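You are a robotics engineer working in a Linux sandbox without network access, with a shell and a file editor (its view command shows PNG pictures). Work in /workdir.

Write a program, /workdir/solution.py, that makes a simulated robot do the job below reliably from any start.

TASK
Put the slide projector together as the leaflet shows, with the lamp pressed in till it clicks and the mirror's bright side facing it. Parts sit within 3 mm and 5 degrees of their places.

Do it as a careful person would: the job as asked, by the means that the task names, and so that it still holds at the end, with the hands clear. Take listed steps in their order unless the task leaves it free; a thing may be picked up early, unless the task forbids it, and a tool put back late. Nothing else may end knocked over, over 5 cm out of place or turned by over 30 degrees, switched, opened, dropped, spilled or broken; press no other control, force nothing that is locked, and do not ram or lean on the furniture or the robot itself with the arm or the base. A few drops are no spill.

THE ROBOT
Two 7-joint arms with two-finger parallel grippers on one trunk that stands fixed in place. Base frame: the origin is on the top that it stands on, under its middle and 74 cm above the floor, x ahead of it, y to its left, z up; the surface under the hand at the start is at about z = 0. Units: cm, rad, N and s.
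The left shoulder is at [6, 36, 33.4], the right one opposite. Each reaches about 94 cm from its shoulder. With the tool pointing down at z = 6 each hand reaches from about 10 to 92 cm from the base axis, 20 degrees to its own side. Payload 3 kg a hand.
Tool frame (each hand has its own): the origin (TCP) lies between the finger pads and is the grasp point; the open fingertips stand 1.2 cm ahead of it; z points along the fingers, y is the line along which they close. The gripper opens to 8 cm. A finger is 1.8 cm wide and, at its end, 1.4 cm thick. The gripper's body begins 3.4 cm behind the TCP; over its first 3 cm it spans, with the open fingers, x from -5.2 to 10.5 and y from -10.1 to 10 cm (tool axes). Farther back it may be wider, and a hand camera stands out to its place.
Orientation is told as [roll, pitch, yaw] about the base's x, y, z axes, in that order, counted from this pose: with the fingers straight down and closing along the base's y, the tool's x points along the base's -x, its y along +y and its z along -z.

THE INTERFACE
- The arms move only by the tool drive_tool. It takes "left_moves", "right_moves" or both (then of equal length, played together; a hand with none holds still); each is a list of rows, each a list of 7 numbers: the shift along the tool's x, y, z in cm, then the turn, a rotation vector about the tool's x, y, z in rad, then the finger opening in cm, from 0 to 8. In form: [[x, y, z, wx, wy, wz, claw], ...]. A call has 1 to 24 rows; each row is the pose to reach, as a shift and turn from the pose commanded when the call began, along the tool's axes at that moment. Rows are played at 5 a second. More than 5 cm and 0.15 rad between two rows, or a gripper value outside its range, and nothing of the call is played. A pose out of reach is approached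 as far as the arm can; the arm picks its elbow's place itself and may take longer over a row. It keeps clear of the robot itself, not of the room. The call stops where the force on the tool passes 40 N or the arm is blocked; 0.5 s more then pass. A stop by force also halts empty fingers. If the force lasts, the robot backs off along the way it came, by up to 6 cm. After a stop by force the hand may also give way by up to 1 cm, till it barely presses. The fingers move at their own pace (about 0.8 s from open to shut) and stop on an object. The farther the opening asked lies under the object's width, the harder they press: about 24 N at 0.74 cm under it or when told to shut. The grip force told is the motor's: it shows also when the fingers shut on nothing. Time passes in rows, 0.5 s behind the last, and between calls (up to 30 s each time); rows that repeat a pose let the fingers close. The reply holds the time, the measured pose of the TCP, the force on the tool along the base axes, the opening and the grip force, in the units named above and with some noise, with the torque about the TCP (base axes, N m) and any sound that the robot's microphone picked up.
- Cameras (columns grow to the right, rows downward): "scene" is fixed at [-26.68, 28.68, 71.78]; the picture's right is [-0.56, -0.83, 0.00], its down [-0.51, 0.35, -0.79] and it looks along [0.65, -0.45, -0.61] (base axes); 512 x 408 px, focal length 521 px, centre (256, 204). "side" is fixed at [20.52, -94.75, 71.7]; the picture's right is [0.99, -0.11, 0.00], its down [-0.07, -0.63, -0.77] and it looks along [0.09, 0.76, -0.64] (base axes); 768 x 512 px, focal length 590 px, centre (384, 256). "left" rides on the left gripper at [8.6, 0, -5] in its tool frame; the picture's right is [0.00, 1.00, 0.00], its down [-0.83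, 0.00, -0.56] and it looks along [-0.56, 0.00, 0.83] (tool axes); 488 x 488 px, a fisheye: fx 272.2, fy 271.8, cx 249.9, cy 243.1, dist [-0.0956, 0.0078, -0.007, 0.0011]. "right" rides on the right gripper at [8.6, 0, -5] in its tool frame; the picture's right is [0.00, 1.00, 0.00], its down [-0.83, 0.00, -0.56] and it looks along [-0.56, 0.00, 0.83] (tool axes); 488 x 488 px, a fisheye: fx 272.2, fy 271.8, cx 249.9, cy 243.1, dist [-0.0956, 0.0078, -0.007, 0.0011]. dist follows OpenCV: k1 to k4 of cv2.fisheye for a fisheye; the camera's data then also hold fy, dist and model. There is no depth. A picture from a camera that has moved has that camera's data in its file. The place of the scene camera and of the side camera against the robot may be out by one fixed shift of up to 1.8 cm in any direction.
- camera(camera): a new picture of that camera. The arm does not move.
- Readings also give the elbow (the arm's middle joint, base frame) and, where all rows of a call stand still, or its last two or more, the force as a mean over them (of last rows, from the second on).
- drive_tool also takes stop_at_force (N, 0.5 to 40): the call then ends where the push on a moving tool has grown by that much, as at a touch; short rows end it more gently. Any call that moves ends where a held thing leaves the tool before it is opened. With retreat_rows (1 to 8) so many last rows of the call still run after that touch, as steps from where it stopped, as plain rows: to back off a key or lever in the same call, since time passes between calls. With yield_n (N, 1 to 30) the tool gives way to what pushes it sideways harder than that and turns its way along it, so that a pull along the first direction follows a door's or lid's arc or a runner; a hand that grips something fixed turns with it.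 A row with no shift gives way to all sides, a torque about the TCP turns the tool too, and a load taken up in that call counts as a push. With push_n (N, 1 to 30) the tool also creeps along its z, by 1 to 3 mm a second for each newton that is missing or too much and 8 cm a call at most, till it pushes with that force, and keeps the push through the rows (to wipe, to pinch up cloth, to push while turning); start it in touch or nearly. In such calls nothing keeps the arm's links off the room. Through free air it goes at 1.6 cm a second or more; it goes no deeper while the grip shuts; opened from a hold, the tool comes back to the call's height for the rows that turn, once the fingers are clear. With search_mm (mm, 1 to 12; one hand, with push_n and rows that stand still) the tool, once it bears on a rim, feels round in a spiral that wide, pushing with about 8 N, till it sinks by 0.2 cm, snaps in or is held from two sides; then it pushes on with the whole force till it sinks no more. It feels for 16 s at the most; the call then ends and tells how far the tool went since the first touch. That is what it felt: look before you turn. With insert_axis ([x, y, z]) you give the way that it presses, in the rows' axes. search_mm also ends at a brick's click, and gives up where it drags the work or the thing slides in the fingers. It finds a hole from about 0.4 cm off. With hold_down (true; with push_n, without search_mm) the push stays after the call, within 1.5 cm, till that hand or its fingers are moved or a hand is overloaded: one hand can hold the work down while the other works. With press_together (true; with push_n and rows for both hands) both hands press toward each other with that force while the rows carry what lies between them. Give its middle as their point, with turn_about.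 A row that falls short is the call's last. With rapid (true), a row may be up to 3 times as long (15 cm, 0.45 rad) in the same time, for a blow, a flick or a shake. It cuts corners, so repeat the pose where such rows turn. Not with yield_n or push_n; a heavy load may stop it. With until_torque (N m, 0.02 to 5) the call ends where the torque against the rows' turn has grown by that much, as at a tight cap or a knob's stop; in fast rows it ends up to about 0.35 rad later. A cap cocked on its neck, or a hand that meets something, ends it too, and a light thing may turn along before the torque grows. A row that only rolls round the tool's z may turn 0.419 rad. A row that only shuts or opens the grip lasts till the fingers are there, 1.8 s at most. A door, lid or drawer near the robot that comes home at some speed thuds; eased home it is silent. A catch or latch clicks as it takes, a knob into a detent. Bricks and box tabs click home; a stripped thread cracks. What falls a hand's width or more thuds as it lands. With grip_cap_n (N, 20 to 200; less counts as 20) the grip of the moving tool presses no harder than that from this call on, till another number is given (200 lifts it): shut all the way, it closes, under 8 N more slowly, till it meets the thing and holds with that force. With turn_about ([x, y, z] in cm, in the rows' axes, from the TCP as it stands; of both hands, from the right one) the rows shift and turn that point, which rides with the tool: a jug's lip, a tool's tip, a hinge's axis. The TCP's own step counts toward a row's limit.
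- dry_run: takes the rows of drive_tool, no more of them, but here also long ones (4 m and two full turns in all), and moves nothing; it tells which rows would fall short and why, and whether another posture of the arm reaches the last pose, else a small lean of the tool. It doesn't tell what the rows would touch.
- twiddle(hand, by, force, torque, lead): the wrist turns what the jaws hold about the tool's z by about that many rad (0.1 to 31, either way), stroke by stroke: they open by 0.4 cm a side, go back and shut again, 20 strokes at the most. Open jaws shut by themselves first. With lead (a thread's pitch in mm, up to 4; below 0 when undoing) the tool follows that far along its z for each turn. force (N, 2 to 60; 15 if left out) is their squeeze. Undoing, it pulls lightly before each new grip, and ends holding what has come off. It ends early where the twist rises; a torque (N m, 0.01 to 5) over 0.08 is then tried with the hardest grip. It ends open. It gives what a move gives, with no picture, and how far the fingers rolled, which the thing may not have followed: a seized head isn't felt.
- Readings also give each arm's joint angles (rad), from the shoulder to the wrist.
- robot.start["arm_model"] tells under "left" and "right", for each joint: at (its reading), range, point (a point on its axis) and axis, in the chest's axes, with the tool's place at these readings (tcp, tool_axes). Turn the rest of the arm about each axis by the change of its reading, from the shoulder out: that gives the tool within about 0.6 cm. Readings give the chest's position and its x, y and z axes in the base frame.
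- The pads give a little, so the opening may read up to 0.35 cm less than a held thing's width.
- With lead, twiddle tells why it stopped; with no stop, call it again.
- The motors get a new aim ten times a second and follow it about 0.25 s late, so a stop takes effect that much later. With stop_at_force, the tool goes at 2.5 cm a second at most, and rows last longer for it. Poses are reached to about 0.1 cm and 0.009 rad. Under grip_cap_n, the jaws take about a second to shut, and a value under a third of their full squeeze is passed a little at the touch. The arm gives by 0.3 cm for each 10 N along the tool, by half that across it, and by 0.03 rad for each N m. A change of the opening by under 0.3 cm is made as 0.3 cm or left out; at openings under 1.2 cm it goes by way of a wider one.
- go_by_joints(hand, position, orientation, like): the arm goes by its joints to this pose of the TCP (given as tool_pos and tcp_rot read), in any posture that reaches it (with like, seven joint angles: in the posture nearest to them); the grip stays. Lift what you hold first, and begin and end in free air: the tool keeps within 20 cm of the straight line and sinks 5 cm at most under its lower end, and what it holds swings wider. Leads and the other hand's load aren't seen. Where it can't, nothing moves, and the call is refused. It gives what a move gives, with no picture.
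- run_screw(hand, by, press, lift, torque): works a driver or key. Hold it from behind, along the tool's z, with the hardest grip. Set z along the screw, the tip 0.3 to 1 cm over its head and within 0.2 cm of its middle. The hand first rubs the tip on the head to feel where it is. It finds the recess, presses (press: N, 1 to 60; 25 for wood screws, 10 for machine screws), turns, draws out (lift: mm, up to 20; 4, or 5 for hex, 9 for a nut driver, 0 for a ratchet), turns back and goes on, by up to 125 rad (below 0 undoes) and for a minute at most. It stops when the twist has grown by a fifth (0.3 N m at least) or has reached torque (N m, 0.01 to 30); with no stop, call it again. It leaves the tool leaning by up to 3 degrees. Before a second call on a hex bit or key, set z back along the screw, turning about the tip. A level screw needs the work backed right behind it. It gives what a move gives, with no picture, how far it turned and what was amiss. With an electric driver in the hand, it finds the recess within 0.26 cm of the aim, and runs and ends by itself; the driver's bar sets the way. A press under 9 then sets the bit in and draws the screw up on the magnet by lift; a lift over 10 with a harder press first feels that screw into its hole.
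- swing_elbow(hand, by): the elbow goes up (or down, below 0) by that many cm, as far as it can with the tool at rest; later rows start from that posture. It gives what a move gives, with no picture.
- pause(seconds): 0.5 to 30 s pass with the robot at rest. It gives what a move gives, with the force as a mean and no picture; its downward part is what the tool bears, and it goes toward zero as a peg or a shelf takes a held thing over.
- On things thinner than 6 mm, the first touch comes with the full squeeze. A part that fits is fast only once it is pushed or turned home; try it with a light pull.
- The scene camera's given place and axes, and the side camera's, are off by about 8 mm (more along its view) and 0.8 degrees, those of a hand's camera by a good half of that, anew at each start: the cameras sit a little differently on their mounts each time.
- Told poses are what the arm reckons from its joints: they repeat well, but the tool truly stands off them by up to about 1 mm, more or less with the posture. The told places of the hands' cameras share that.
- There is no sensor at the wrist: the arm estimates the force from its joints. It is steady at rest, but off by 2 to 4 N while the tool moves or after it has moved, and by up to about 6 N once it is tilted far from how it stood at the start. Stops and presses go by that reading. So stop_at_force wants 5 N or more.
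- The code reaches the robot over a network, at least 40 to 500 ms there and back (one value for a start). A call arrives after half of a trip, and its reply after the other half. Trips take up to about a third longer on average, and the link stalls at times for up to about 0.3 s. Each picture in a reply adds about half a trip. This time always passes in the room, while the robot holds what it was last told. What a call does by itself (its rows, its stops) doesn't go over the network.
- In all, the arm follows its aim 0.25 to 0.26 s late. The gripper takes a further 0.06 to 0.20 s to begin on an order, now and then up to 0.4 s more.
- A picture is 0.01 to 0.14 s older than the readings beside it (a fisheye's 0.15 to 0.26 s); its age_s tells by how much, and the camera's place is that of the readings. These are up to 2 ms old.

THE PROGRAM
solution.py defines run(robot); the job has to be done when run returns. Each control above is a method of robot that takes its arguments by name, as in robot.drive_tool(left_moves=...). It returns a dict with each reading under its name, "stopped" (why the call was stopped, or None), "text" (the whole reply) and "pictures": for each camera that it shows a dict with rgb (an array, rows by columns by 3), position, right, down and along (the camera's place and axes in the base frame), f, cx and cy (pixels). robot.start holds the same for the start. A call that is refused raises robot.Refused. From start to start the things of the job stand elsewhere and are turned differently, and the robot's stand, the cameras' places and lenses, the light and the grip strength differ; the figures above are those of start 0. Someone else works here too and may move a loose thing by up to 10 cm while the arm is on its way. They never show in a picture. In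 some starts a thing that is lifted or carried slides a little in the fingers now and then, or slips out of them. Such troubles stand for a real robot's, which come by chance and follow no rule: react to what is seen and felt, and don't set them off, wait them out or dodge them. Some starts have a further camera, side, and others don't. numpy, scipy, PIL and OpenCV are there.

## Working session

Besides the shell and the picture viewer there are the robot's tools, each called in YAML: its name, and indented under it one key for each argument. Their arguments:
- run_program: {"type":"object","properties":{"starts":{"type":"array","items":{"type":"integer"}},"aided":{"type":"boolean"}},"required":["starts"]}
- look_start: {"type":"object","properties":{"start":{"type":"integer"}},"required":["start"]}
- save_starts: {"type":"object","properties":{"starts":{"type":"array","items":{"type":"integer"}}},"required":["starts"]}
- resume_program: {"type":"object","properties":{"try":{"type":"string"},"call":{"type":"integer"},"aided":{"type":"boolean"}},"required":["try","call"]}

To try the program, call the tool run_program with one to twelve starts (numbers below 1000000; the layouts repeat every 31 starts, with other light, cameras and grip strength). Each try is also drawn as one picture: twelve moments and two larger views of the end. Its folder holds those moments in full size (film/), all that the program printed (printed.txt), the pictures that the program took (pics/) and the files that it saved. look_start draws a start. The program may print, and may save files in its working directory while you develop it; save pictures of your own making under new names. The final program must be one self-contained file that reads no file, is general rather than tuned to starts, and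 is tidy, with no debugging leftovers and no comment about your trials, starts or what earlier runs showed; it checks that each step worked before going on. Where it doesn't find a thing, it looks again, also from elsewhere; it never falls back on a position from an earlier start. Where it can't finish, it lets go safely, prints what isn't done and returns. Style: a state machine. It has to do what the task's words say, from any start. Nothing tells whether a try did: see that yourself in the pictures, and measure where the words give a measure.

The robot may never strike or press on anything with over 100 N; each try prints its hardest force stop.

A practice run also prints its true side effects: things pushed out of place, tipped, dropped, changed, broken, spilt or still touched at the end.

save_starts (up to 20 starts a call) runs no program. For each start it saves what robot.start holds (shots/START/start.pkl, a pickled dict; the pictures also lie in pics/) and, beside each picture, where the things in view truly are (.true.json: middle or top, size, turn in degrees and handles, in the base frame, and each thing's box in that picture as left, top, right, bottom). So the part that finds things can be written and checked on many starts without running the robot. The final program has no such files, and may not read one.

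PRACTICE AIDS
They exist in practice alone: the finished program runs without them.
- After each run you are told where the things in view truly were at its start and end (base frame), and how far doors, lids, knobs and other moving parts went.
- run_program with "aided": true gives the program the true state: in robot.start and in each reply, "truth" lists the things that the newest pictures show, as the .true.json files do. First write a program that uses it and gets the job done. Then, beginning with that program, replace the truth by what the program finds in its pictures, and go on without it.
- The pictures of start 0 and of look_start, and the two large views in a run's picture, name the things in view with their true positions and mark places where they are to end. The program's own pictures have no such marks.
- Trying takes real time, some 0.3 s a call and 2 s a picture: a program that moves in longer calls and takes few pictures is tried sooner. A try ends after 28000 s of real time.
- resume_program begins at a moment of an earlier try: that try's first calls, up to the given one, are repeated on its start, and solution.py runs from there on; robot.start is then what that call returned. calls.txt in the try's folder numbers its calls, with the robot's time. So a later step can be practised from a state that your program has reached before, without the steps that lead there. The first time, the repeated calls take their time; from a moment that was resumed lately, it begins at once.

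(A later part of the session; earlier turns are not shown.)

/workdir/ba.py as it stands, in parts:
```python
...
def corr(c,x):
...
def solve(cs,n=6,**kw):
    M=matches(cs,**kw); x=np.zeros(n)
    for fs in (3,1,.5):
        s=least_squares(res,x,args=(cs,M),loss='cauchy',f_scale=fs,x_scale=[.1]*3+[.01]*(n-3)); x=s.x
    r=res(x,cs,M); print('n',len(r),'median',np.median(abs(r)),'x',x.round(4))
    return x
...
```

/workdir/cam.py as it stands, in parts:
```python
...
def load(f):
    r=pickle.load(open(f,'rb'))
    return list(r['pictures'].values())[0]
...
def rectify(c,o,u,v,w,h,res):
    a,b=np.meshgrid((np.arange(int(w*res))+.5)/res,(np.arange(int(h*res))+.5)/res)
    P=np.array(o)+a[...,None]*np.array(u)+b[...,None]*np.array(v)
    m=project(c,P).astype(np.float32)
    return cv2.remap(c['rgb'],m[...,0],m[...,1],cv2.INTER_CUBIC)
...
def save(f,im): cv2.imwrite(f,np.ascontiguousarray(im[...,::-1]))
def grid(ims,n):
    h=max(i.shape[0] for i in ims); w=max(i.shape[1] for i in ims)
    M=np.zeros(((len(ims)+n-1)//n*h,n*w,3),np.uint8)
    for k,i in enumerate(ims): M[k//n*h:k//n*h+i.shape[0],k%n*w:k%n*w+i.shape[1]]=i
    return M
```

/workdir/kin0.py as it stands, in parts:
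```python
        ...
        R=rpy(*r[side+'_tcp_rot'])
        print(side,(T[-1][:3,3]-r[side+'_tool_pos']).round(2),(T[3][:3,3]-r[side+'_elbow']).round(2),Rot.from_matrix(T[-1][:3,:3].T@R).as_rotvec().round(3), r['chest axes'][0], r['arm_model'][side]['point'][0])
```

View /workdir/view/a.png

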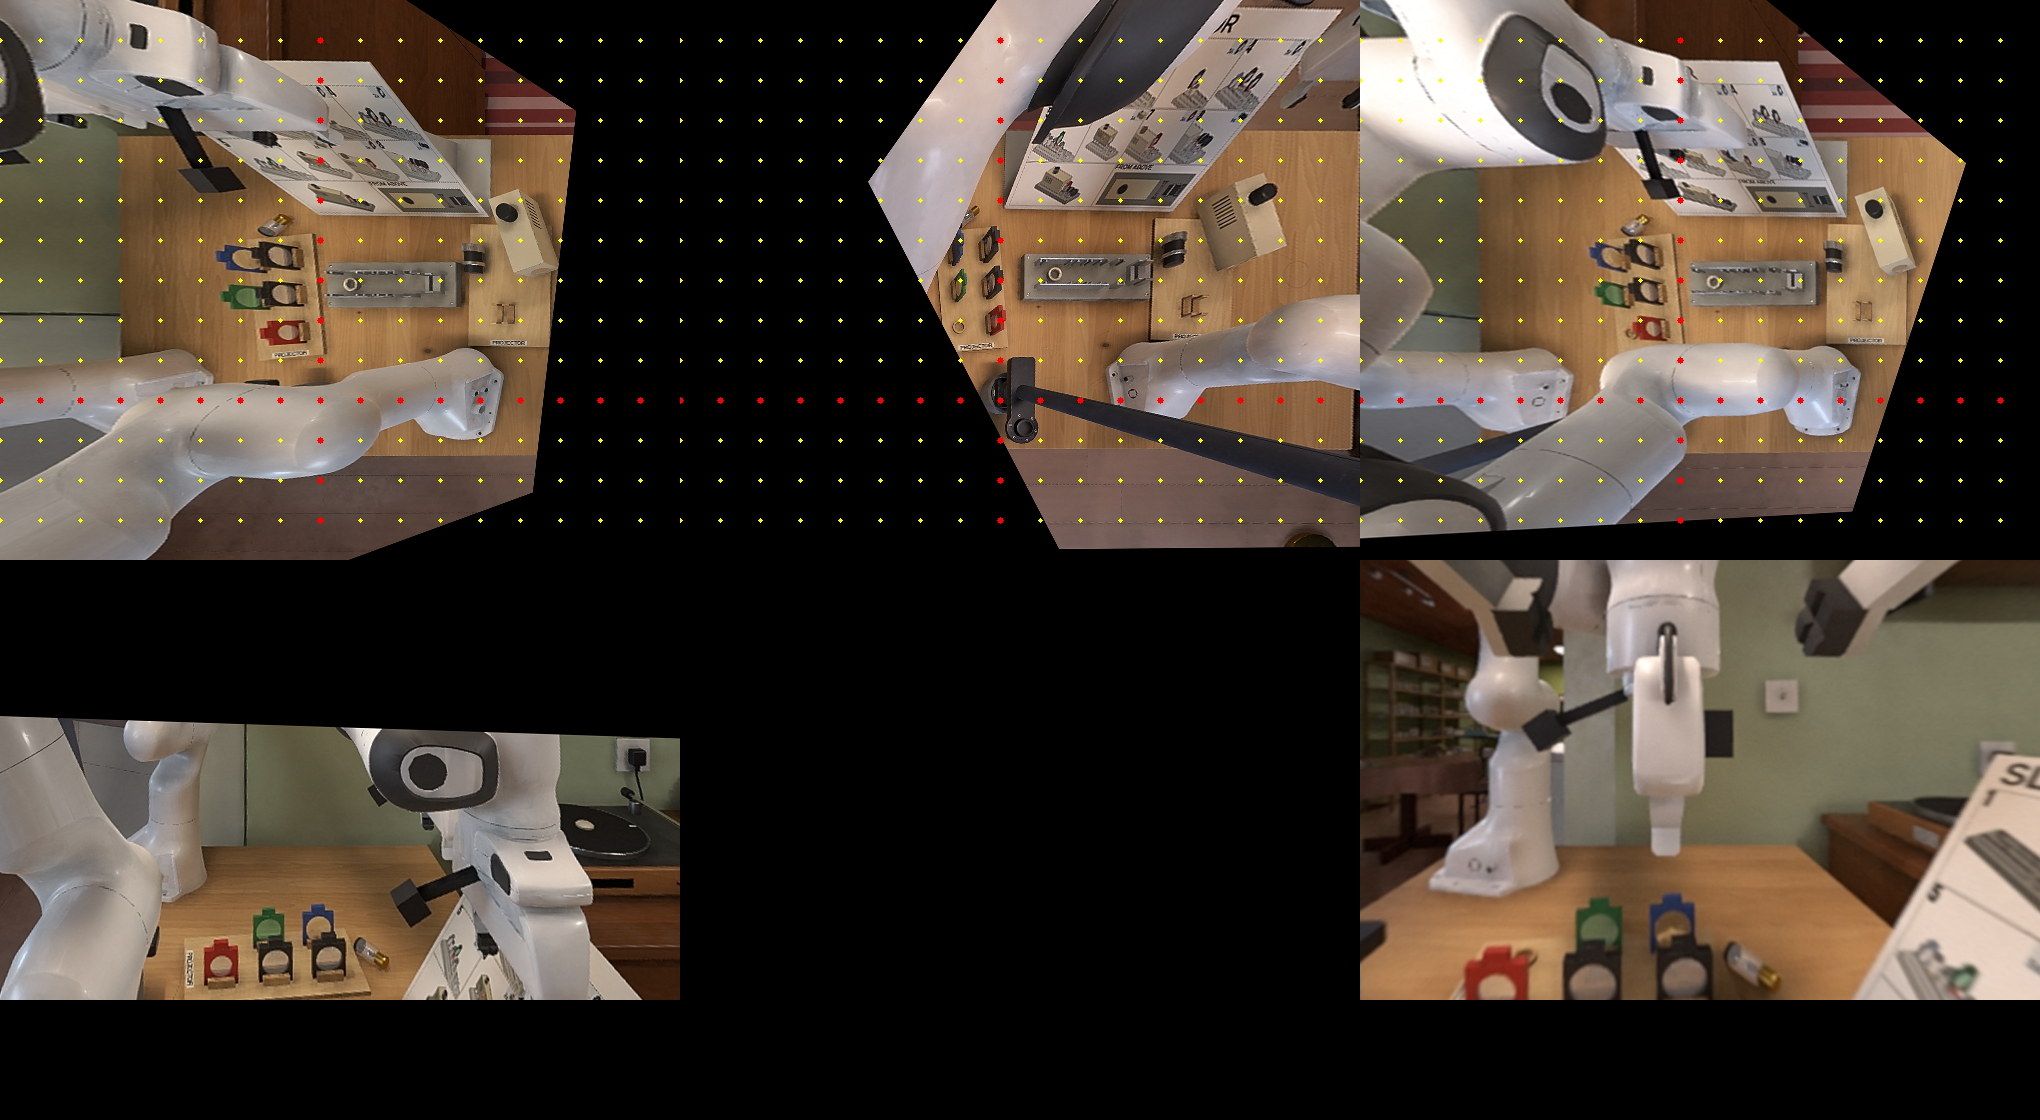

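```bash
cd /workdir; mkdir -p src; cat > src/00_head.py <<'E'
"""Assemble the slide projector with two 7-joint arms (units: cm, rad, N)."""
import itertools
import math

import cv2
import numpy as np
from scipy import ndimage
from scipy.spatial.transform import Rotation

EX, EY, EZ = np.eye(3)


# --------------------------------------------------------------------------
# Geometry: poses are 4 x 4 matrices in the base frame
# --------------------------------------------------------------------------

def unit(v):
    v = np.asarray(v, float)
    return v / (np.linalg.norm(v, axis=-1, keepdims=True) + 1e-12)


def pose(position=(0, 0, 0), rotation=None):
    T = np.eye(4)
    T[:3, 3] = position
    if rotation is not None:
        T[:3, :3] = rotation
    return T


def shift(x=0.0, y=0.0, z=0.0):
    return pose((x, y, z))


def turn(axis, angle):
    return pose(rotation=Rotation.from_rotvec(unit(axis) * angle).as_matrix())


def twist(x):
    """Pose from a shift and a rotation vector."""
    return pose(x[:3], Rotation.from_rotvec(x[3:6]).as_matrix())


def untwist(T):
    return np.r_[T[:3, 3], Rotation.from_matrix(T[:3, :3]).as_rotvec()]


def inv(T):
    return pose(-T[:3, 3] @ T[:3, :3], T[:3, :3].T)


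def apply(T, points):
    return np.asarray(points, float) @ T[:3, :3].T + T[:3, 3]


def frame(position, z, x_hint):
    """Pose with this z axis, and its x axis as near to x_hint as can be."""
    z = unit(z)
    y = unit(np.cross(z, x_hint))
    return pose(position, np.column_stack([np.cross(y, z), y, z]))


def between(A, B, s):
    """The pose at fraction s of the straight way from A to B."""
    return A @ twist(s * untwist(inv(A) @ B))


def gap(A, B):
    """Distance and angle between two poses."""
    x = untwist(inv(A) @ B)
    return np.linalg.norm(x[:3]), np.linalg.norm(x[3:])


def heading(v):
    return math.atan2(v[1], v[0])


def flat(x, y, z, yaw):
    return shift(x, y, z) @ turn(EZ, yaw)


def boxes(*spans):
    """Boxes from (x0, x1, y0, y1, z0, z1): their poses and their half sizes."""
    spans = np.array(spans, float).reshape(-1, 3, 2)
    return (np.array([pose(c) for c in spans.mean(2)]).reshape(-1, 4, 4),
            np.abs(spans[..., 1] - spans[..., 0]) / 2)


def moved(T, solid):
    return T @ solid[0], solid[1]


def joined(solids):
    solids = [boxes()] + list(solids)
    return np.concatenate([s[0] for s in solids]), np.concatenate([s[1] for s in solids])


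def point_gaps(points, solid):
    """Distance of each point from the nearest box, negative inside."""
    frames, half = solid
    local = np.einsum('...bi,bij->...bj', points[..., None, :] - frames[:, :3, 3],
                      frames[:, :3, :3], optimize=True)
    d = np.abs(local) - half
    return (np.linalg.norm(np.maximum(d, 0), axis=-1) + np.minimum(d.max(-1), 0)).min(-1)


def box_gaps(poses, solid, obstacles, far=4.0):
    """Least gap (up to far) between a solid at each pose and the obstacles."""
    A = poses[:, None] @ solid[0]
    B, half_b = obstacles
    local = np.einsum('nabi,bij->nabj', A[:, :, None, :3, 3] - B[:, :3, 3], B[:, :3, :3], optimize=True)
    rough = np.linalg.norm(np.maximum(np.abs(local) - half_b, 0), axis=-1)
    n, a, b = np.nonzero(rough - np.linalg.norm(solid[1], axis=1)[:, None] < far)
    gaps = np.full(len(poses), far)
    if len(n):
        R = B[b, :3, :3].transpose(0, 2, 1) @ A[n, a, :3, :3]
        t, ha, hb, size = local[n, a, b], solid[1][a], half_b[b], np.abs(R)
        best = np.maximum(
            (np.abs(t) - hb - np.einsum('kij,kj->ki', size, ha)).max(1),
            (np.abs(np.einsum('ki,kij->kj', t, R)) - ha - np.einsum('ki,kij->kj', hb, size)).max(1))
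        for i, j in itertools.product(range(3), repeat=2):
            i1, i2, j1, j2 = (i + 1) % 3, (i + 2) % 3, (j + 1) % 3, (j + 2) % 3
            apart = (np.abs(t[:, i2] * R[:, i1, j] - t[:, i1] * R[:, i2, j])
                     - hb[:, i1] * size[:, i2, j] - hb[:, i2] * size[:, i1, j]
                     - ha[:, j1] * size[:, i, j2] - ha[:, j2] * size[:, i, j1])
            length = np.hypot(R[:, i1, j], R[:, i2, j])
            best = np.maximum(best, np.where(length > 0.02, apart / (length + 1e-9), -np.inf))
        np.minimum.at(gaps, n, best)
    return gaps


E
cat > src/10_kin.py <<'E'
# --------------------------------------------------------------------------
# The robot's body
# --------------------------------------------------------------------------

TOOL_DOWN = pose(rotation=np.diag([-1.0, 1.0, -1.0]))
HAND_CAMERA = frame((8.6, 0, -5), (-0.5603, 0, 0.8283), EY)

# Per joint: link length, offset along the joint, twist (modified Denavit-Hartenberg).
LINKS = [(0, 0, 0), (0, 0, -90), (0, 31.6, 90), (8.25, 0, 90), (-8.25, 38.4, -90), (0, 0, 90), (8.8, 20.7, 90)]
JOINT_ZERO = np.array([0, 0, 0, 0, 0, math.pi, math.pi])

# Balls that cover the arm: link, centre in the link's frame, radius.
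ARM_BALLS = np.array([
    (0, 0, -7, 0, 6.2), (0, 0, -3, -5, 6.2), (0, 0, 0, -12, 6.2), (0, 0, 0, -18, 6.2),
    (1, 0, 0, 7, 6.2), (1, 0, -6, 3, 6.2), (1, 0, -12, 0, 6.2), (1, 0, -18, 0, 6.2),
    (2, 1, 1, -7, 6.2), (2, 8.25, 5.5, 0, 6), (3, 0, 0, 5.5, 6), (3, -7, 6, 1, 6),
    (3, -8.25, 11, 0, 6), (4, 0, 0, -22, 6), (4, 0, 5, -17, 4.5), (4, 0, 8, -12, 3.6),
    (4, 0, 9, -7, 3.6), (4, 0, 8, 0, 5.2), (4, 0, 3, 0, 5.2), (5, 0, 0, 0.5, 5.2),
    (5, 8.8, 3.5, 0, 5), (5, 8.8, -1.5, 0, 5), (6, 0, 0, -14, 4.8)])


def hand_solid(opening):
    """The gripper in the tool frame: fingertips, fingers, body, brackets and camera."""
    w = opening / 2
    fingers = [(-0.9, 0.9, s * w, s * (w + 1.45), -0.9, 1.2) for s in (-1, 1)]
    fingers += [(-1.05, 1.05, s * (w + 0.5), s * (w + 2.0), -1.9, -0.9) for s in (-1, 1)]
    fingers += [(-1.1, 1.1, s * (w + 1.0), s * (w + 2.65), -3.4, -1.9) for s in (-1, 1)]
    body = boxes((-2.1, 2.1, -10.2, 10.2, -7, -3.4), (-3.2, 3.2, -10.4, 10.2, -12.5, -7),
                 (-5.3, -2, -1.9, 1.9, -8.2, -4.3), (3, 8.5, -1, 1, -10, -6),
                 (-4.4, 4.4, -4.4, 9.2, -16, -11.5))
    camera = moved(HAND_CAMERA, boxes((-2, 2, -1.8, 1.8, -3, 0.5)))
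    return joined([boxes(*fingers), body, camera])


class Chain:
    """Kinematics of one arm; the methods take stacks of joint vectors."""

    def __init__(self, side, start):
        model = start['arm_model'][side]
        mirror = -1 if side == 'left' else 1
        self.sign = np.array([mirror, 1, mirror, -1, mirror, -1, mirror])
        self.shoulder = np.add(start['chest position'], model['point'][0])
        self.low, self.high = np.array(model['range']).T

    def links(self, q):
        angles = np.asarray(q, float) * self.sign + JOINT_ZERO
        T, frames = pose(self.shoulder), []
        for k, (a, d, alpha) in enumerate(LINKS):
            spin = np.tile(np.eye(4), angles.shape[:-1] + (1, 1))
            spin[..., 0, 0] = spin[..., 1, 1] = np.cos(angles[..., k])
            spin[..., 1, 0] = np.sin(angles[..., k])
            spin[..., 0, 1] = -spin[..., 1, 0]
            ca, sa = math.cos(math.radians(alpha)), math.sin(math.radians(alpha))
            T = T @ np.array([[1, 0, 0, a], [0, ca, -sa, -sa * d], [0, sa, ca, ca * d], [0, 0, 0, 1]]) @ spin
            frames.append(T)
        return np.stack(frames, -3)

    def tool(self, q):
        return self.links(q)[..., 6, :, :]

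    def balls(self, q):
        F = self.links(q)[..., ARM_BALLS[:, 0].astype(int), :, :]
        return np.einsum('...bij,bj->...bi', F[..., :3, :3], ARM_BALLS[:, 1:4]) + F[..., :3, 3]

    def slack(self, q):
        """How far the joints are from their limits."""
        return np.minimum(q - self.low, self.high - q).min(-1)

    def postures(self, T, samples=72):
        """Joint vectors that reach the tool pose, sampled along the last joint."""
        last = np.linspace(self.low[6] + 0.1, self.high[6] - 0.1, samples)
        angle = np.tile(last * self.sign[6] + math.pi, 2)[:, None]
        branch = np.repeat([1.0, -1.0], samples)[:, None]
        x, y, z, p = T[:3].T
        x6 = np.cos(angle) * x - np.sin(angle) * y
        z6 = np.sin(angle) * x + np.cos(angle) * y
        back = self.shoulder - (p - 20.7 * z - 8.8 * x6)
        span = np.linalg.norm(back, axis=1, keepdims=True)
        upper, fore = math.hypot(31.6, 8.25), math.hypot(38.4, 8.25)
        with np.errstate(invalid='ignore'):
            inner = np.arccos((upper ** 2 + fore ** 2 - span ** 2) / (2 * upper * fore))
            lean = np.arccos((fore ** 2 + span ** 2 - upper ** 2) / (2 * fore * span)) - math.atan2(8.25, 38.4)
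            a, b = (back * x6).sum(1, keepdims=True), -(back @ z)[:, None]
            sixth = np.arctan2(a, b) + branch * np.arccos(-span * np.cos(lean) / np.hypot(a, b))
        fourth = math.pi + math.atan2(8.25, 31.6) + math.atan2(8.25, 38.4) - inner
        z5 = np.sin(sixth) * x6 - np.cos(sixth) * z
        z4 = unit(np.cross(z5, back)) * np.sign(lean)
        x4 = np.cross(z5, z4)
        fifth = np.arctan2(-(z6 * x4).sum(1), (z6 * z4).sum(1))
        x3 = np.cos(fourth) * x4 + np.sin(fourth) * z5
        z3 = np.cos(fourth) * z5 - np.sin(fourth) * x4
        found = []
        for s in (1, -1):
            first = np.arctan2(s * z3[:, 1], s * z3[:, 0])
            z2 = np.stack([-np.sin(first), np.cos(first), 0 * first], 1)
            third = np.arctan2((z2 * x3).sum(1), -(z2 * z4).sum(1))
            found.append(np.column_stack([first, s * np.arccos(np.clip(z3[:, 2], -1, 1)), third,
                                          -fourth, fifth, sixth, angle]))
        q = (np.concatenate(found) - JOINT_ZERO) * self.sign
        middle = (self.low + self.high) / 2
        q = (q[np.isfinite(q).all(1)] - middle + math.pi) % math.tau - math.pi + middle
        return q[self.slack(q) > 0]

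    def follow(self, q, T):
        """Joint vectors along the tool's straight way to T, with the least joint motion."""
        q = np.array(q, float)
        begin = self.tool(q)
        distance, angle = gap(begin, T)
        count = max(1, math.ceil(max(distance / 1.5, angle / 0.1)))
        path = []
        for k in range(1, count + 1):
            goal = between(begin, T, k / count)
            for _ in range(2):
                F = self.links(q)
                axes = F[:, :3, 2] * self.sign[:, None]
                J = np.vstack([np.cross(axes, F[6, :3, 3] - F[:, :3, 3]).T / 30, axes.T])
                error = np.r_[(goal - F[6])[:3, 3] / 30, untwist(goal @ inv(F[6]))[3:]]
                q = q + J.T @ np.linalg.solve(J @ J.T + 1e-4 * np.eye(6), error)
            path.append(q)
        reached = gap(self.tool(q), T)[0] < 0.1
        return np.array(path) if reached else None


E
cat src/00_head.py src/10_kin.py > lib.py
cat > t5.py <<'E'
from lib import *
import pickle,time
st=pickle.load(open('shots/0/start.pkl','rb'))
np.set_printoptions(precision=3,suppress=True,linewidth=160)
rng=np.random.default_rng(0)
for side in('left','right'):
    C=Chain(side,st)
    for k in range(4):
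        q=rng.uniform(C.low+.3,C.high-.3); T=C.tool(q); t=time.time(); Q=C.postures(T); t=time.time()-t
        e=np.array([gap(T,x) for x in C.tool(Q)])
        print(len(Q),e.max(0),np.abs(Q-q).max(1).min(),t)
C=Chain('left',st)
R=[pickle.load(open(f'runs/004_start0/{n}.pkl','rb'))['reading'] for n in [f'bed{k}' for k in range(18)]+[f'own{k}' for k in range(9)]]
for a,b in zip(R,R[1:]):
    qa,qb=np.array(a['left_joint angles']),np.array(b['left_joint angles'])
    p=C.follow(qa,C.tool(qb))
    print(qb, None if p is None else p[-1]-qb)
E
python3 t5.py
```

```text
19 [37.818  2.471] 1.7347029577932043 0.0016508102416992188Traceback (most recent call last):
  File "/workdir/t5.py", line 11, in <module>
    print(len(Q),e.max(0),np.abs(Q-q).max(1).min(),t)
                 ~~~~~^^^
    return umr_maximum(a, axis, None, out, keepdims, initial, where)
ValueError: zero-size array to reduction operation maximum which has no identity
```

```bash
cd /workdir; python3 - <<'E'
s=open('src/10_kin.py').read()
s=s.replace("/ (2 * fore * span)) - math.atan2(8.25, 38.4)","/ (2 * fore * span)) + math.atan2(8.25, 38.4)")
s=s.replace("z4 = unit(np.cross(z5, back)) * np.sign(lean)","z4 = unit(np.cross(back, z5))")
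s=s.replace("np.arctan2(-(z6 * x4).sum(1)","np.arctan2((z6 * x4).sum(1)")
open('src/10_kin.py','w').write(s)
E
cat src/00_head.py src/10_kin.py > lib.py; python3 t5.py
```

```text
19 [0. 0.] 0.9669118642125625 0.0006802082061767578
25 [0. 0.] 0.10977365890050184 0.0004532337188720703
23 [0. 0.] 0.08824786811580188 0.0003688335418701172
76 [0. 0.] 0.01652706673150872 0.00040912628173828125
42 [0. 0.] 0.12241907161570742 0.0004229545593261719
52 [0. 0.] 0.32334211626998677 0.00044155120849609375
38 [0. 0.] 0.11771289775408578 0.0004382133483886719
53 [0. 0.] 0.05522198032780512 0.00043082237243652344
[0.815 0.536 0.267 1.962 0.182 0.819 0.923] [ 0.002 -0.    -0.002 -0.     0.002  0.    -0.001]
[0.899 0.693 0.253 1.691 0.129 0.915 1.019] [ 0.001 -0.    -0.001 -0.     0.001  0.    -0.001]
[0.979 0.885 0.241 1.342 0.094 1.058 1.093] [ 0. -0. -0.  0.  0.  0. -0.]
[ 1.047  0.747  0.272  1.583 -0.374  0.827  1.504] [ 0.181 -0.022 -0.217  0.009  0.198 -0.03  -0.11 ]
[ 0.984  0.571  0.271  1.897 -0.38   0.686  1.508] [-0.004  0.001  0.004 -0.    -0.003  0.001  0.002]
[ 0.895  0.419  0.297  2.152 -0.394  0.588  1.497] [ 0.024 -0.003 -0.024  0.001  0.017 -0.004 -0.011]
[ 0.822  0.279  0.297  2.388 -0.377  0.466  1.436] [-0.003  0.     0.003 -0.    -0.002  0.     0.001]
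[ 0.597  0.314  0.49   2.354 -0.297  0.532  0.529] [-0.004  0.001  0.004 -0.    -0.003  0.     0.002]
[ 0.471  0.375  0.604  2.332 -0.417  0.536 -0.164] [-0.003  0.001  0.003 -0.    -0.002  0.     0.001]
[ 0.651  0.59   0.552  1.981 -0.468  0.703 -0.073] [-0.002  0.001  0.003 -0.    -0.002  0.001  0.001]
[ 0.822  0.819  0.513  1.566 -0.483  0.885 -0.065] [-0.003  0.001  0.004 -0.    -0.003  0.001  0.002]
[ 1.161  1.307  0.389  0.553 -0.466  1.7   -0.197] None
[ 0.916  0.944  0.487  1.302 -0.506  1.51  -0.075] [ 0.026 -0.011 -0.04   0.002  0.03  -0.01  -0.015]
[ 0.738  0.67   0.517  1.806 -0.494  1.283 -0.059] [-0.006  0.002  0.007 -0.    -0.004  0.002  0.003]
[ 0.393  0.262  0.773  2.361 -0.822  0.667 -1.183] [ 0.023 -0.006 -0.023  0.001  0.01  -0.006 -0.006]
[ 0.579  0.527  0.723  2.004 -0.869  0.878 -1.152] [-0.003  0.002  0.004 -0.    -0.003  0.002  0.001]
[ 0.728  0.817  0.749  1.576 -0.948  1.101 -1.173] [ 0.053 -0.035 -0.078  0.006  0.063 -0.036 -0.024]
[-0.003 -0.127  0.96   2.471  0.147  0.756  0.846] [ 0.347  0.037 -0.348  0.002 -0.076 -0.005  0.056]
[ 0.093 -0.115  0.864  2.48   0.134  0.74   0.07 ] [-0.015 -0.002  0.015 -0.     0.004  0.    -0.003]
[ 0.173 -0.106  0.784  2.477  0.117  0.744 -0.7  ] [-0.014 -0.001  0.014 -0.     0.003  0.    -0.002]
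[ 0.171 -0.103  0.785  2.473  0.101  0.745 -0.696] [-0.001 -0.     0.001 -0.     0.     0.    -0.   ]
[ 0.241 -0.099  0.716  2.478  0.091  0.74  -1.461] [-0.013 -0.001  0.013 -0.     0.002  0.    -0.002]
[ 0.307 -0.096  0.649  2.478  0.084  0.74  -2.251] [-0.013 -0.001  0.013 -0.     0.002  0.    -0.002]
[ 0.038 -0.124  0.92   2.477  0.141  0.747  0.846] [ 0.033  0.005 -0.033  0.    -0.009 -0.001  0.007]
[-0.08  -0.141  1.038  2.475  0.183  0.745  1.597] [ 0.035  0.008 -0.035  0.    -0.013 -0.001  0.01 ]
[-0.478 -0.469  1.426  2.44   0.621  0.88   2.073] [ 0.288  0.294 -0.278  0.03  -0.386 -0.119  0.279]
```

```bash
cd /workdir; cat > t6.py <<'E'
from ba import *
from lib import flat,apply
xl=np.load('cal0_left2.npy')[:6]; xr=np.load('cal0_right.npy')
D='runs/003_start0/'
def view(c,o,u,v,w,h,res=50,g=1.6):
    o,u,v=map(np.array,(o,u,v))
    im=rectify(c,o-u*w/2-v*h/2,u,v,w,h,res); im=np.clip(im*g,0,255).astype(np.uint8)
    for a in range(-int(w/2),int(w/2)+1):
        for b in range(-int(h/2),int(h/2)+1):
            cv2.circle(im,(int((a+w/2)*res),int((b+h/2)*res)),1 if a or b else 3,(255,0,0) if a and b else (255,255,0),-1)
    return im
ya=np.radians(-85); n=np.array([np.cos(ya),np.sin(ya),0]); t=np.array([-n[1],n[0],0])
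g2=corr(load(D+'gb2.pkl'),xl); g3=corr(load(D+'gb3.pkl'),xl); g0=corr(load(D+'gb0.pkl'),xl); l0=corr(load(D+'lamp0.pkl'),xl)
ims=[view(g2,np.array([34.5,12.5,3.8])-.4*n,t,[0,0,-1],10,10),view(g2,np.array([26.3,3.7,3.8])-.6*n,t,[0,0,-1],10,10),view(g3,np.array([34.5,12.5,3.8])+.4*n,t,[0,0,-1],10,10),view(g0,[25.6,11.7,2.2],t,n,10,10)]
ya=np.radians(-129); n=np.array([np.cos(ya),np.sin(ya),0]); t=np.array([-n[1],n[0],0])
ims.append(view(l0,[43.3,9.4,1.3],n,t,10,10))
b=corr(load(D+'bar0.pkl'),xr);h=corr(load(D+'hood0.pkl'),xr)
ims.append(view(b,[34.7,-40.3,2.9],[1,0,0],[0,1,0],10,10,g=1))
ya=np.radians(-161); n=np.array([np.cos(ya),np.sin(ya),0]); t=np.array([-n[1],n[0],0])
ims.append(view(h,[39.7,-53.9,8.5],n,t,20,20,25,g=1))
ims.append(view(h,[39.7,-53.9,10.9],n,t,20,20,25,g=1))
save('view/a.png',grid(ims,4))
E
python3 t6.py
```

```text
(no output)
```

View /workdir/view/a.png

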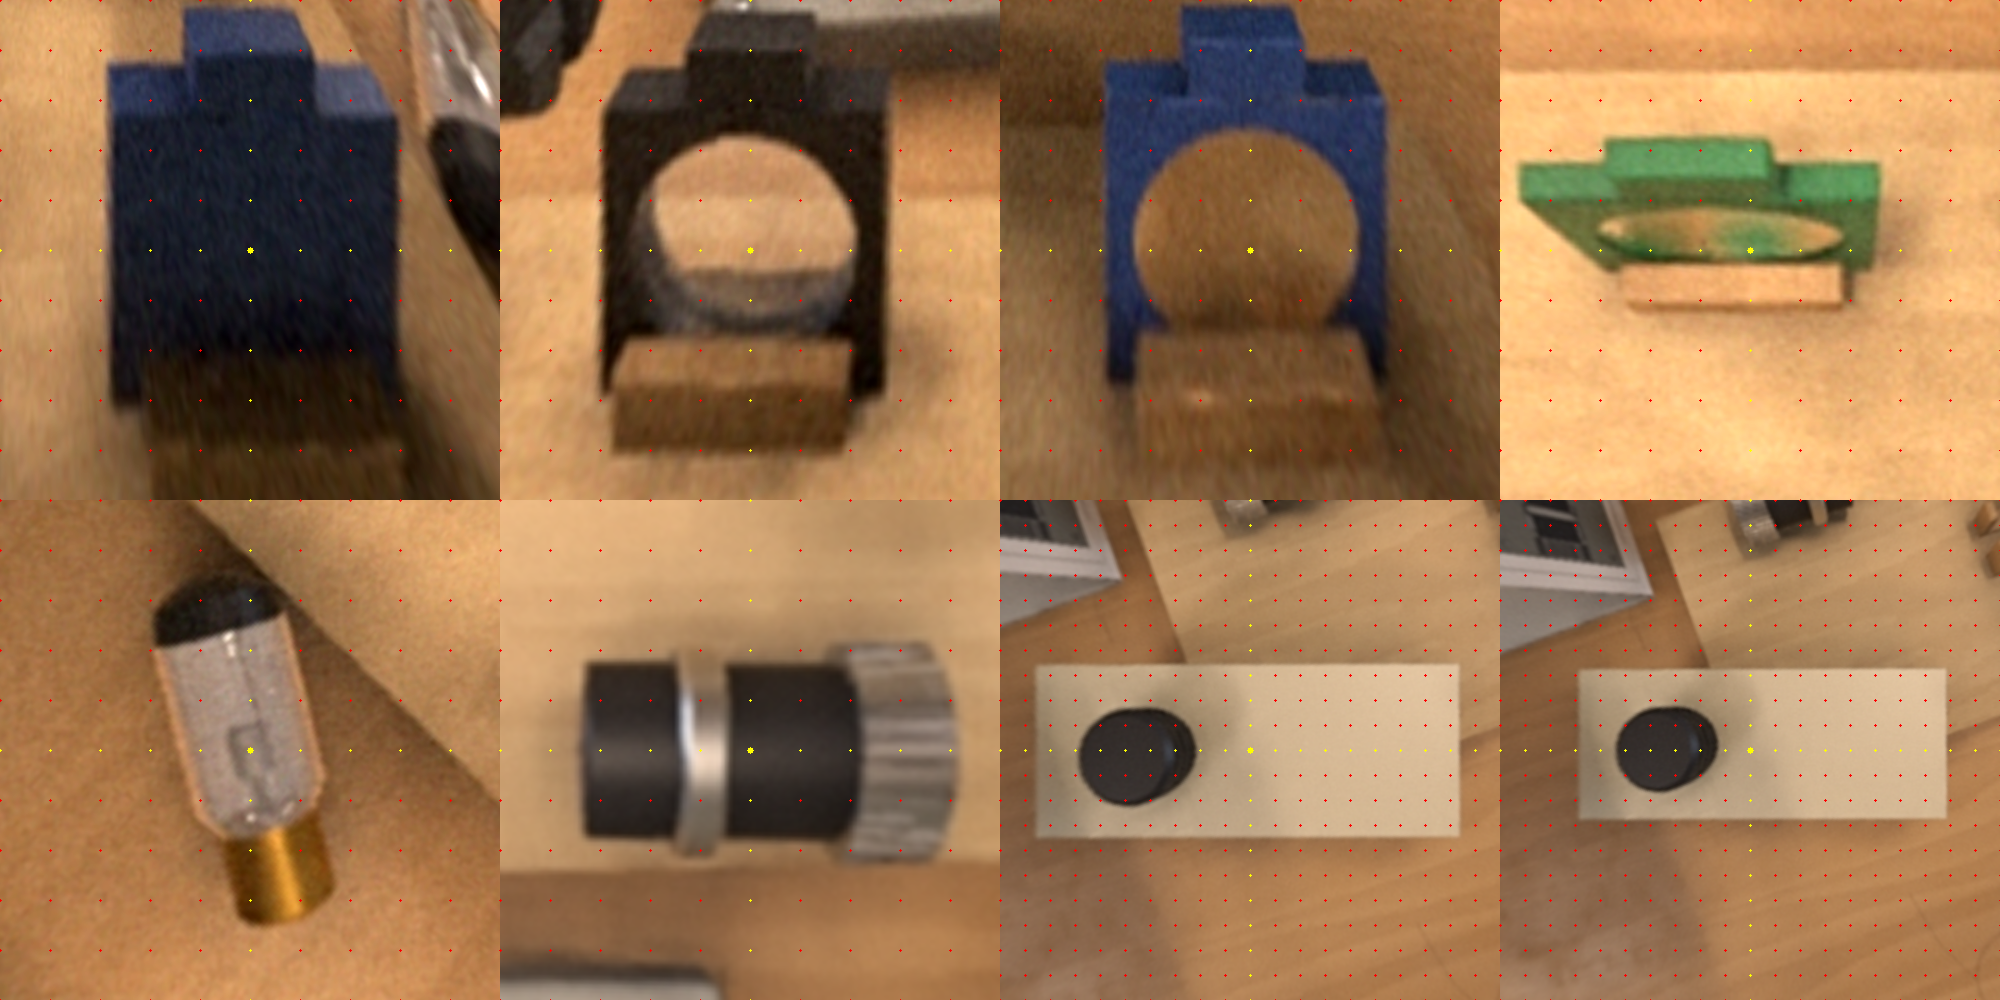

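```bash
cd /workdir; cat > expbase.py <<'E'
import pickle
np.set_printoptions(precision=3,suppress=True,linewidth=200)
class XArm:
    def __init__(s,robot,name):
        s.robot=robot; s.name=name; s.chain=Chain(name,robot.start) if 'arm_model' in robot.start else Chain(name,pickle.load(open('/workdir/shots/0/start.pkl','rb'))); s.update(robot.start); s.claw=8.0; s.C=s.T.copy()
    def update(s,r):
        s.r=r
        s.T=pose(r[s.name+'_tool_pos'],Rotation.from_euler('xyz',r[s.name+'_tcp_rot']).as_matrix())@TOOL_DOWN
        s.f=np.array(r[s.name+'_wrist_force']); s.w=r[s.name+'_grip_width']; s.q=np.array(r[s.name+'_joint angles'])
    def extra(s,r):
        return [l for l in r['text'].split('\n') if not l.startswith(('left_','right_','chest','t:')) and 'joints allow' not in l]
    def move(s,T,claw=None,step=4.0,astep=0.13,hold=0,say=True,**kw):
        if claw is not None: s.claw=claw
        while True:
            x=untwist(inv(s.C)@T); n=max(1,math.ceil(max(np.linalg.norm(x[:3])/step,np.linalg.norm(x[3:])/astep)))
            rows=[[*map(float,x*(i+1)/n),s.claw] for i in range(n)]; rows+=[rows[-1]]*hold
            r=s.robot.drive_tool(**{s.name+'_moves':rows[:24]},**kw); s.update(r)
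            s.C=s.C@twist(np.array(rows[:24][-1][:6]))
            if r['stopped'] or gap(s.C,s.T)[0]>1: s.C=s.T.copy(); break
            if len(rows)<=24: break
        if say: print(s.name,'t',r['t'],'at',s.T[:3,3],'err',s.T[:3,3]-T[:3,3],'rot',untwist(s.T@inv(T))[3:],'F',s.f,'w',s.w,r[s.name+'_grip_force'],s.extra(r))
        return r
    def joints(s,T,like=None):
        kw={} if like is None else dict(like=[float(a) for a in like])
        try: r=s.robot.go_by_joints(hand=s.name,position=[float(a) for a in T[:3,3]],orientation=[float(a) for a in Rotation.from_matrix((T@TOOL_DOWN)[:3,:3]).as_euler('xyz')],**kw)
        except s.robot.Refused as e: print('REFUSED',e); return None
        s.update(r); s.C=T.copy() if not r['stopped'] else s.T.copy()
        print(s.name,'J t',r['t'],'at',s.T[:3,3],'err',s.T[:3,3]-T[:3,3],'q',s.q,'dq',None if like is None else s.q-like,s.extra(r))
        return r
    def shot(s,tag):
        r=dict(s.robot.camera(camera=s.name)); r['reading']={k:v for k,v in s.r.items() if k not in('truth','pictures')}
        pickle.dump(r,open(f'{tag}.pkl','wb')); return r
def down(x,y,z,yaw=0): return flat(x,y,z,yaw)@TOOL_DOWN
def tr(r,name): return [(t['centre'],t['yaw'],t['tilt']) for t in r['truth'] if t['name']==name]
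E
cat > exp3.py <<'E'
def run(robot):
    L=XArm(robot,'left'); Rr=XArm(robot,'right')
    Rr.move(down(45,-45,35))
    y=math.radians(-85)
    T=down(34.5,12.5,14,y); Q=L.chain.postures(T,200); q=Q[np.argmin(np.abs(Q[:,2]-.2)+3*(Q[:,0]<0))]
    L.joints(T,q)
    L.move(T,hold=2)
    for d in ([.05,0,0],[.1,0,0],[.15,0,0],[.1,0,0],[.05,0,0],[0,0,0],[0,.05,0],[0,.1,0],[0,.05,0],[0,0,0],[0,0,-1],[0,0,-1.5],[0,0,-2],[0,0,-1],[0,0,0]):
        L.move(shift(*d)@T,hold=1)
    bx,by=28.67,-19.95
    for k,(nm,x0,y0,u) in enumerate([('lamp mirror',34.5,12.5,-12.2),('heat filter',25.6,11.7,-1.3),('condenser lens',35.2,4.6,-4.8)]):
        L.move(down(x0,y0,14,y),claw=7.2,hold=1); L.shot(f'pre{k}')
        L.move(down(x0,y0,5.8,y),step=2,hold=1); L.shot(f'at{k}')
        L.move(down(x0,y0,5.8,y),claw=0,hold=0); L.shot(f'grip{k}')
        L.move(down(x0,y0,15,y),step=2,hold=1); r=L.shot(f'up{k}'); print(tr(r,nm))
        Y=-math.pi/2
        L.move(down(bx,by-u,15,Y),hold=1)
        L.move(down(bx,by-u,10.6,Y),step=2,hold=1); r=L.shot(f'over{k}'); print(tr(r,nm))
        L.move(down(bx,by-u,9.4,Y),step=.5,stop_at_force=8); r=L.shot(f'in{k}'); print(tr(r,nm))
        L.move(down(bx,by-u,6.9,Y),step=.5,stop_at_force=8); r=L.shot(f'down{k}'); print(tr(r,nm))
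        L.move(L.C,claw=7.2,hold=1)
        L.move(down(bx,by-u,15,Y),step=2,hold=1); r=L.shot(f'done{k}'); print(tr(r,nm))
E
cat lib.py expbase.py exp3.py > solution.py
```

```text
(no output)
```

run_program:
  starts: [0]
  aided: true

```text
start 0: the program ran to its end; ended at 69 s after 72 calls; force stops 0; side effects: none; picture: runs/005_start0/film.png
truly, at the start (base frame, cm): lamp mirror middle [34.5, 12.5, 4.3], turned -85.0 degrees; condenser lens middle [35.2, 4.6, 4.3], turned -85.0 degrees; heat filter middle [25.6, 11.7, 4.3], turned -85.0 degrees; condenser lens middle [26.3, 3.7, 4.3], turned -85.0 degrees; slide carrier middle [17.3, 2.9, 4.3], turned -85.0 degrees; lens barrel middle [34.7, -40.3, 2.9], turned 0.0 degrees; lamp hood middle [39.7, -53.9, 5.8], turned -161.0 degrees; projector lamp middle [43.3, 9.4, 1.3], turned -129.0 degrees; projector leaflet middle [55.5, -21.5, 13.3], turned -91.0 degrees; projector hood board middle [28.6, -47.5, 1.7], turned -91.0 degrees; projector glass board middle [25.9, 7.7, 1.1], turned -85.0 degrees; projector bed middle [28.7, -20.0, 2.9], turned -90.0 degrees
truly, at the end (base frame, cm): lamp mirror middle [28.7, -7.8, 5.9], turned -90.0 degrees; condenser lens middle [28.7, -15.2, 5.9], turned -90.0 degrees; heat filter middle [28.7, -18.7, 5.9], turned -90.0 degrees; condenser lens middle [26.3, 3.7, 4.3], turned -85.0 degrees; slide carrier middle [17.3, 2.9, 4.3], turned -85.0 degrees; lens barrel middle [34.7, -40.3, 2.9], turned 0.0 degrees; lamp hood middle [39.7, -53.9, 5.8], turned -161.0 degrees; projector lamp middle [43.3, 9.4, 1.3], turned -143.0 degrees; projector bed middle [28.7, -20.0, 2.9], turned -90.0 degrees; projector glass board middle [25.9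, 7.7, 1.1], turned -85.0 degrees; projector leaflet middle [55.5, -21.5, 13.3], turned -91.0 degrees; projector hood board middle [28.6, -47.5, 1.7], turned -91.0 degrees
 0.02 -0.02] rot [ 0.004  0.002 -0.002] F [-0.1  0.4  0.3] w 5.59 24.0 []
[([28.7, -18.7, 9.1], -90.0, 0)]
left t 47.2 at [ 28.64 -18.64   9.39] err [-0.03  0.01 -0.01] rot [ 0.004  0.002 -0.002] F [-0.2 -0.4  0.2] w 5.59 23.6 []
[([28.7, -18.7, 7.9], -90.0, 0)]
left t 49.0 at [ 28.6  -18.67   7.38] err [-0.07 -0.02  0.48] rot [ 0.004  0.002 -0.002] F [ 0.4 -0.3  1.5] w 5.59 23.7 ["stopped in row 5 (left hand): the force on the tool changed by as much as was asked; the commanded pose now lies on the row's line, as far along as the tool got"]
[([28.6, -18.7, 5.9], -90.0, 0)]
left t 50.3 at [ 28.6  -18.67   7.37] err [ 0.    0.   -0.01] rot [0. 0. 0.] F [-0.4 -0.4  0.8] w 7.2 0.0 []
left t 51.8 at [ 28.68 -18.6   14.99] err [ 0.01  0.05 -0.01] rot [-0.002 -0.002 -0.   ] F [ 0.1 -1.   0.6] w 7.2 0.1 []
[([28.7, -18.7, 5.9], -90.0, 0)]
left t 54.1 at [35.22  4.76 14.  ] err [0.02 0.16 0.  ] rot [-0.003 -0.002  0.002] F [ 0.3 -0.2  0.8] w 7.2 0.0 []
left t 55.9 at [35.15  4.63  5.71] err [-0.05  0.03 -0.09] rot [-0.002 -0.002 -0.   ] F [-0.8  0.   2.1] w 7.2 0.0 []
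left t 57.5 at [35.15  4.63  5.72] err [-0.05  0.03 -0.08] rot [-0.003 -0.002 -0.   ] F [-0.7  0.1  1.9] w 5.59 23.4 []
left t 59.3 at [35.1   4.68 14.95] err [-0.1   0.08 -0.05] rot [-0.002 -0.002 -0.   ] F [0.  0.7 0.3] w 5.59 24.2 []
[([35.1, 4.6, 13.5], -85.0, 0), ([26.3, 3.7, 4.3], -85.0, 0)]
left t 61.3 at [ 28.63 -15.12  14.94] err [-0.04  0.03 -0.06] rot [-0.004 -0.004 -0.   ] F [-0.2 -0.3  0.4] w 5.59 24.4 []
left t 62.7 at [ 28.68 -15.08  10.52] err [ 0.01  0.07 -0.08] rot [-0.004 -0.004 -0.   ] F [-1.6  0.3  0.9] w 5.59 23.7 []
[([28.7, -15.2, 9.1], -90.0, 0), ([26.3, 3.7, 4.3], -85.0, 0)]
left t 63.9 at [ 28.67 -15.12   9.36] err [ 0.    0.03 -0.04] rot [-0.004 -0.004 -0.   ] F [ 0.4 -0.1  0.1] w 5.59 24.1 []
[([28.7, -15.2, 8.0], -90.0, 0), ([26.3, 3.7, 4.3], -85.0, 0)]
left t 65.8 at [ 28.71 -15.08   7.3 ] err [0.04 0.07 0.4 ] rot [-0.004 -0.004 -0.   ] F [ 0.  -0.5  4.1] w 5.59 23.9 ["stopped in row 5 (left hand): the force on the tool changed by as much as was asked; the commanded pose now lies on the row's line, as far along as the tool got"]
[([28.7, -15.2, 5.9], -90.0, 0), ([26.3, 3.7, 4.3], -85.0, 0)]
left t 67.0 at [ 28.71 -15.08   7.3 ] err [0. 0. 0.] rot [0. 0. 0.] F [ 0.  -1.2  2.5] w 7.2 0.0 []
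left t 68.6 at [ 28.6  -15.15  15.01] err [-0.07 -0.    0.01] rot [-0.002  0.002 -0.   ] F [-0.6  0.9  2.3] w 7.2 0.0 []
[([28.7, -15.2, 5.9], -90.0, 0), ([26.3, 3.7, 4.3], -85.0, 0)]
```

```bash
cd /workdir; cut -c1-200 runs/005_start0/printed.txt | head -42; python3 -c "
from cam import *
D='runs/005_start0/'
ims=[load(D+n+'.pkl')['rgb'][::-1,::-1] for n in ['pre0','grip0','up0','over0','pre1','up1','over1','down1','up2','over2','down2','done2']]
save('view/a.png',grid(ims,4))
"
```

```text
right t 1.0 at [ 44.95 -45.06  35.09] err [-0.05 -0.06  0.09] rot [0.    0.    0.002] F [ 0.6 -0.6  0.7] w 8.01 0.1 []
left J t 3.8 at [34.48 12.53 14.02] err [-0.02  0.03  0.02] q [ 0.588 -0.131  0.108  2.826  0.031  0.445 -0.813] dq [ 0.046 -0.001 -0.05   0.002 -0.016 -0.001  0.014] []
left t 4.9 at [34.5  12.52 14.02] err [0.   0.02 0.02] rot [0.    0.    0.004] F [-1.4 -0.4  1.5] w 8.01 0.1 []
left t 5.9 at [34.5  12.52 14.02] err [-0.05  0.02  0.02] rot [ 0.    -0.002  0.004] F [-1.4 -0.3  1.3] w 8.01 0.1 []
left t 6.8 at [34.57 12.47 14.01] err [-0.03 -0.03  0.01] rot [0.    0.    0.004] F [-0.5  0.8  1.3] w 8.01 0.0 []
left t 7.8 at [34.63 12.57 14.04] err [-0.02  0.07  0.04] rot [ 0.    -0.002  0.004] F [-0.2  1.   1.5] w 8.01 0.0 []
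left t 8.7 at [34.63 12.57 14.04] err [0.03 0.07 0.04] rot [0.    0.    0.004] F [-0.1  1.   1.4] w 8.01 0.1 []
left t 9.7 at [34.57 12.47 14.02] err [ 0.02 -0.03  0.02] rot [0.    0.    0.004] F [-1.5  0.6  1.7] w 8.01 0.0 []
left t 10.7 at [34.5  12.52 14.02] err [0.   0.02 0.02] rot [ 0.    -0.002  0.004] F [-2.1  0.8  1.2] w 8.01 0.0 []
left t 11.6 at [34.5  12.52 14.01] err [ 0.   -0.03  0.01] rot [0.    0.    0.004] F [-2.1  0.9  1.3] w 8.01 0.0 []
left t 12.6 at [34.5  12.52 14.01] err [ 0.   -0.08  0.01] rot [ 0.    -0.002  0.004] F [-2.1  0.8  1.3] w 8.01 0.1 []
left t 13.5 at [34.5  12.52 14.01] err [ 0.   -0.03  0.01] rot [ 0.    -0.002  0.004] F [-2.1  0.9  1.2] w 8.01 0.0 []
left t 14.5 at [34.5  12.52 14.01] err [0.   0.02 0.01] rot [ 0.    -0.002  0.004] F [-2.3  0.6  1.2] w 8.01 0.1 []
left t 15.4 at [34.51 12.51 12.98] err [ 0.01  0.01 -0.02] rot [0.    0.    0.004] F [-0.1  0.   1.5] w 8.01 0.0 []
left t 16.4 at [34.49 12.54 12.53] err [-0.01  0.04  0.03] rot [0.    0.    0.004] F [-0.8 -0.2  1.9] w 8.01 0.1 []
left t 17.4 at [34.5  12.54 11.98] err [ 0.    0.04 -0.02] rot [0.    0.    0.004] F [-0.3  0.4  2.3] w 8.01 0.1 []
left t 18.3 at [34.47 12.57 12.98] err [-0.03  0.07 -0.02] rot [0.    0.    0.004] F [-0.2  0.8  0.7] w 8.01 0.0 []
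left t 19.3 at [34.42 12.46 13.99] err [-0.08 -0.04 -0.01] rot [ 0.    -0.002  0.004] F [-0.5  0.1  1.5] w 8.01 0.0 []
left t 20.4 at [34.46 12.5  13.99] err [-0.04  0.   -0.01] rot [ 0.    -0.002  0.004] F [-1.   0.3  1.6] w 7.2 0.1 []
left t 22.3 at [34.52 12.51  5.77] err [ 0.02  0.01 -0.03] rot [ 0.    -0.002  0.004] F [ 0.2 -0.1  0.3] w 7.2 0.1 []
left t 23.8 at [34.52 12.51  5.77] err [ 0.02  0.01 -0.03] rot [ 0.    -0.002  0.004] F [ 0.  -0.4  0.2] w 5.59 24.4 []
left t 25.6 at [34.48 12.51 15.04] err [-0.02  0.01  0.04] rot [ 0.    -0.002  0.004] F [-0.7  0.3  0.4] w 5.59 23.6 []
[([34.5, 12.5, 13.6], -85.0, 0)]
left t 27.7 at [28.65 -7.77 14.97] err [-0.02 -0.02 -0.03] rot [-0.001  0.    -0.   ] F [-0.5  0.8 -0.3] w 5.59 24.1 []
left t 29.0 at [28.68 -7.76 10.6 ] err [ 0.01 -0.01  0.  ] rot [-0.001 -0.     0.002] F [-1.2  0.7  0.3] w 5.59 23.9 []
[([28.7, -7.7, 9.2], -90.0, 0)]
left t 30.3 at [28.7  -7.75  9.39] err [ 0.03  0.   -0.01] rot [-0.003  0.    -0.   ] F [-0.8  0.4  0.6] w 5.59 24.2 []
[([28.8, -7.8, 8.0], -90.0, 0)]
left t 32.1 at [28.71 -7.79  7.32] err [ 0.04 -0.04  0.42] rot [-0.001 -0.     0.002] F [-1.4 -0.2  1.2] w 5.59 23.5 ["stopped in row 5 (left hand): the force on the tool changed by as much as was ask
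[([28.7, -7.8, 5.9], -90.0, 0)]
left t 33.4 at [28.71 -7.79  7.31] err [ 0.    0.   -0.01] rot [0. 0. 0.] F [-1.2 -0.2  0.8] w 7.2 0.1 []
left t 34.9 at [28.59 -7.72 14.96] err [-0.08  0.03 -0.04] rot [-0.001 -0.     0.002] F [-0.4  0.1  1.2] w 7.2 0.1 []
[([28.7, -7.8, 5.9], -90.0, 0)]
left t 36.8 at [25.6  11.82 14.  ] err [0.   0.12 0.  ] rot [-0.003 -0.002  0.001] F [1.1 0.3 0.6] w 7.2 0.2 []
left t 38.6 at [25.61 11.73  5.83] err [0.01 0.03 0.03] rot [ 0.002  0.    -0.001] F [-0.6 -0.7  1.1] w 7.2 0.0 []
left t 40.3 at [25.6  11.74  5.82] err [0.   0.04 0.02] rot [ 0.002  0.002 -0.   ] F [-0.5 -0.7  2. ] w 5.59 24.2 []
left t 42.2 at [25.54 11.76 14.99] err [-0.06  0.06 -0.01] rot [ 0.002  0.    -0.   ] F [-0.9 -0.1  0.5] w 5.59 24.1 []
[([25.6, 11.7, 13.5], -85.0, 0)]
left t 44.6 at [ 28.63 -18.58  15.  ] err [-0.04  0.07  0.  ] rot [ 0.002  0.002 -0.   ] F [-0.5 -0.3  1.4] w 5.59 23.8 []
left t 46.0 at [ 28.58 -18.63  10.58] err [-0.09  0.02 -0.02] rot [ 0.004  0.002 -0.002] F [-0.1  0.4  0.3] w 5.59 24.0 []
[([28.7, -18.7, 9.1], -90.0, 0)]
left t 47.2 at [ 28.64 -18.64   9.39] err [-0.03  0.01 -0.01] rot [ 0.004  0.002 -0.002] F [-0.2 -0.4  0.2] w 5.59 23.6 []
```

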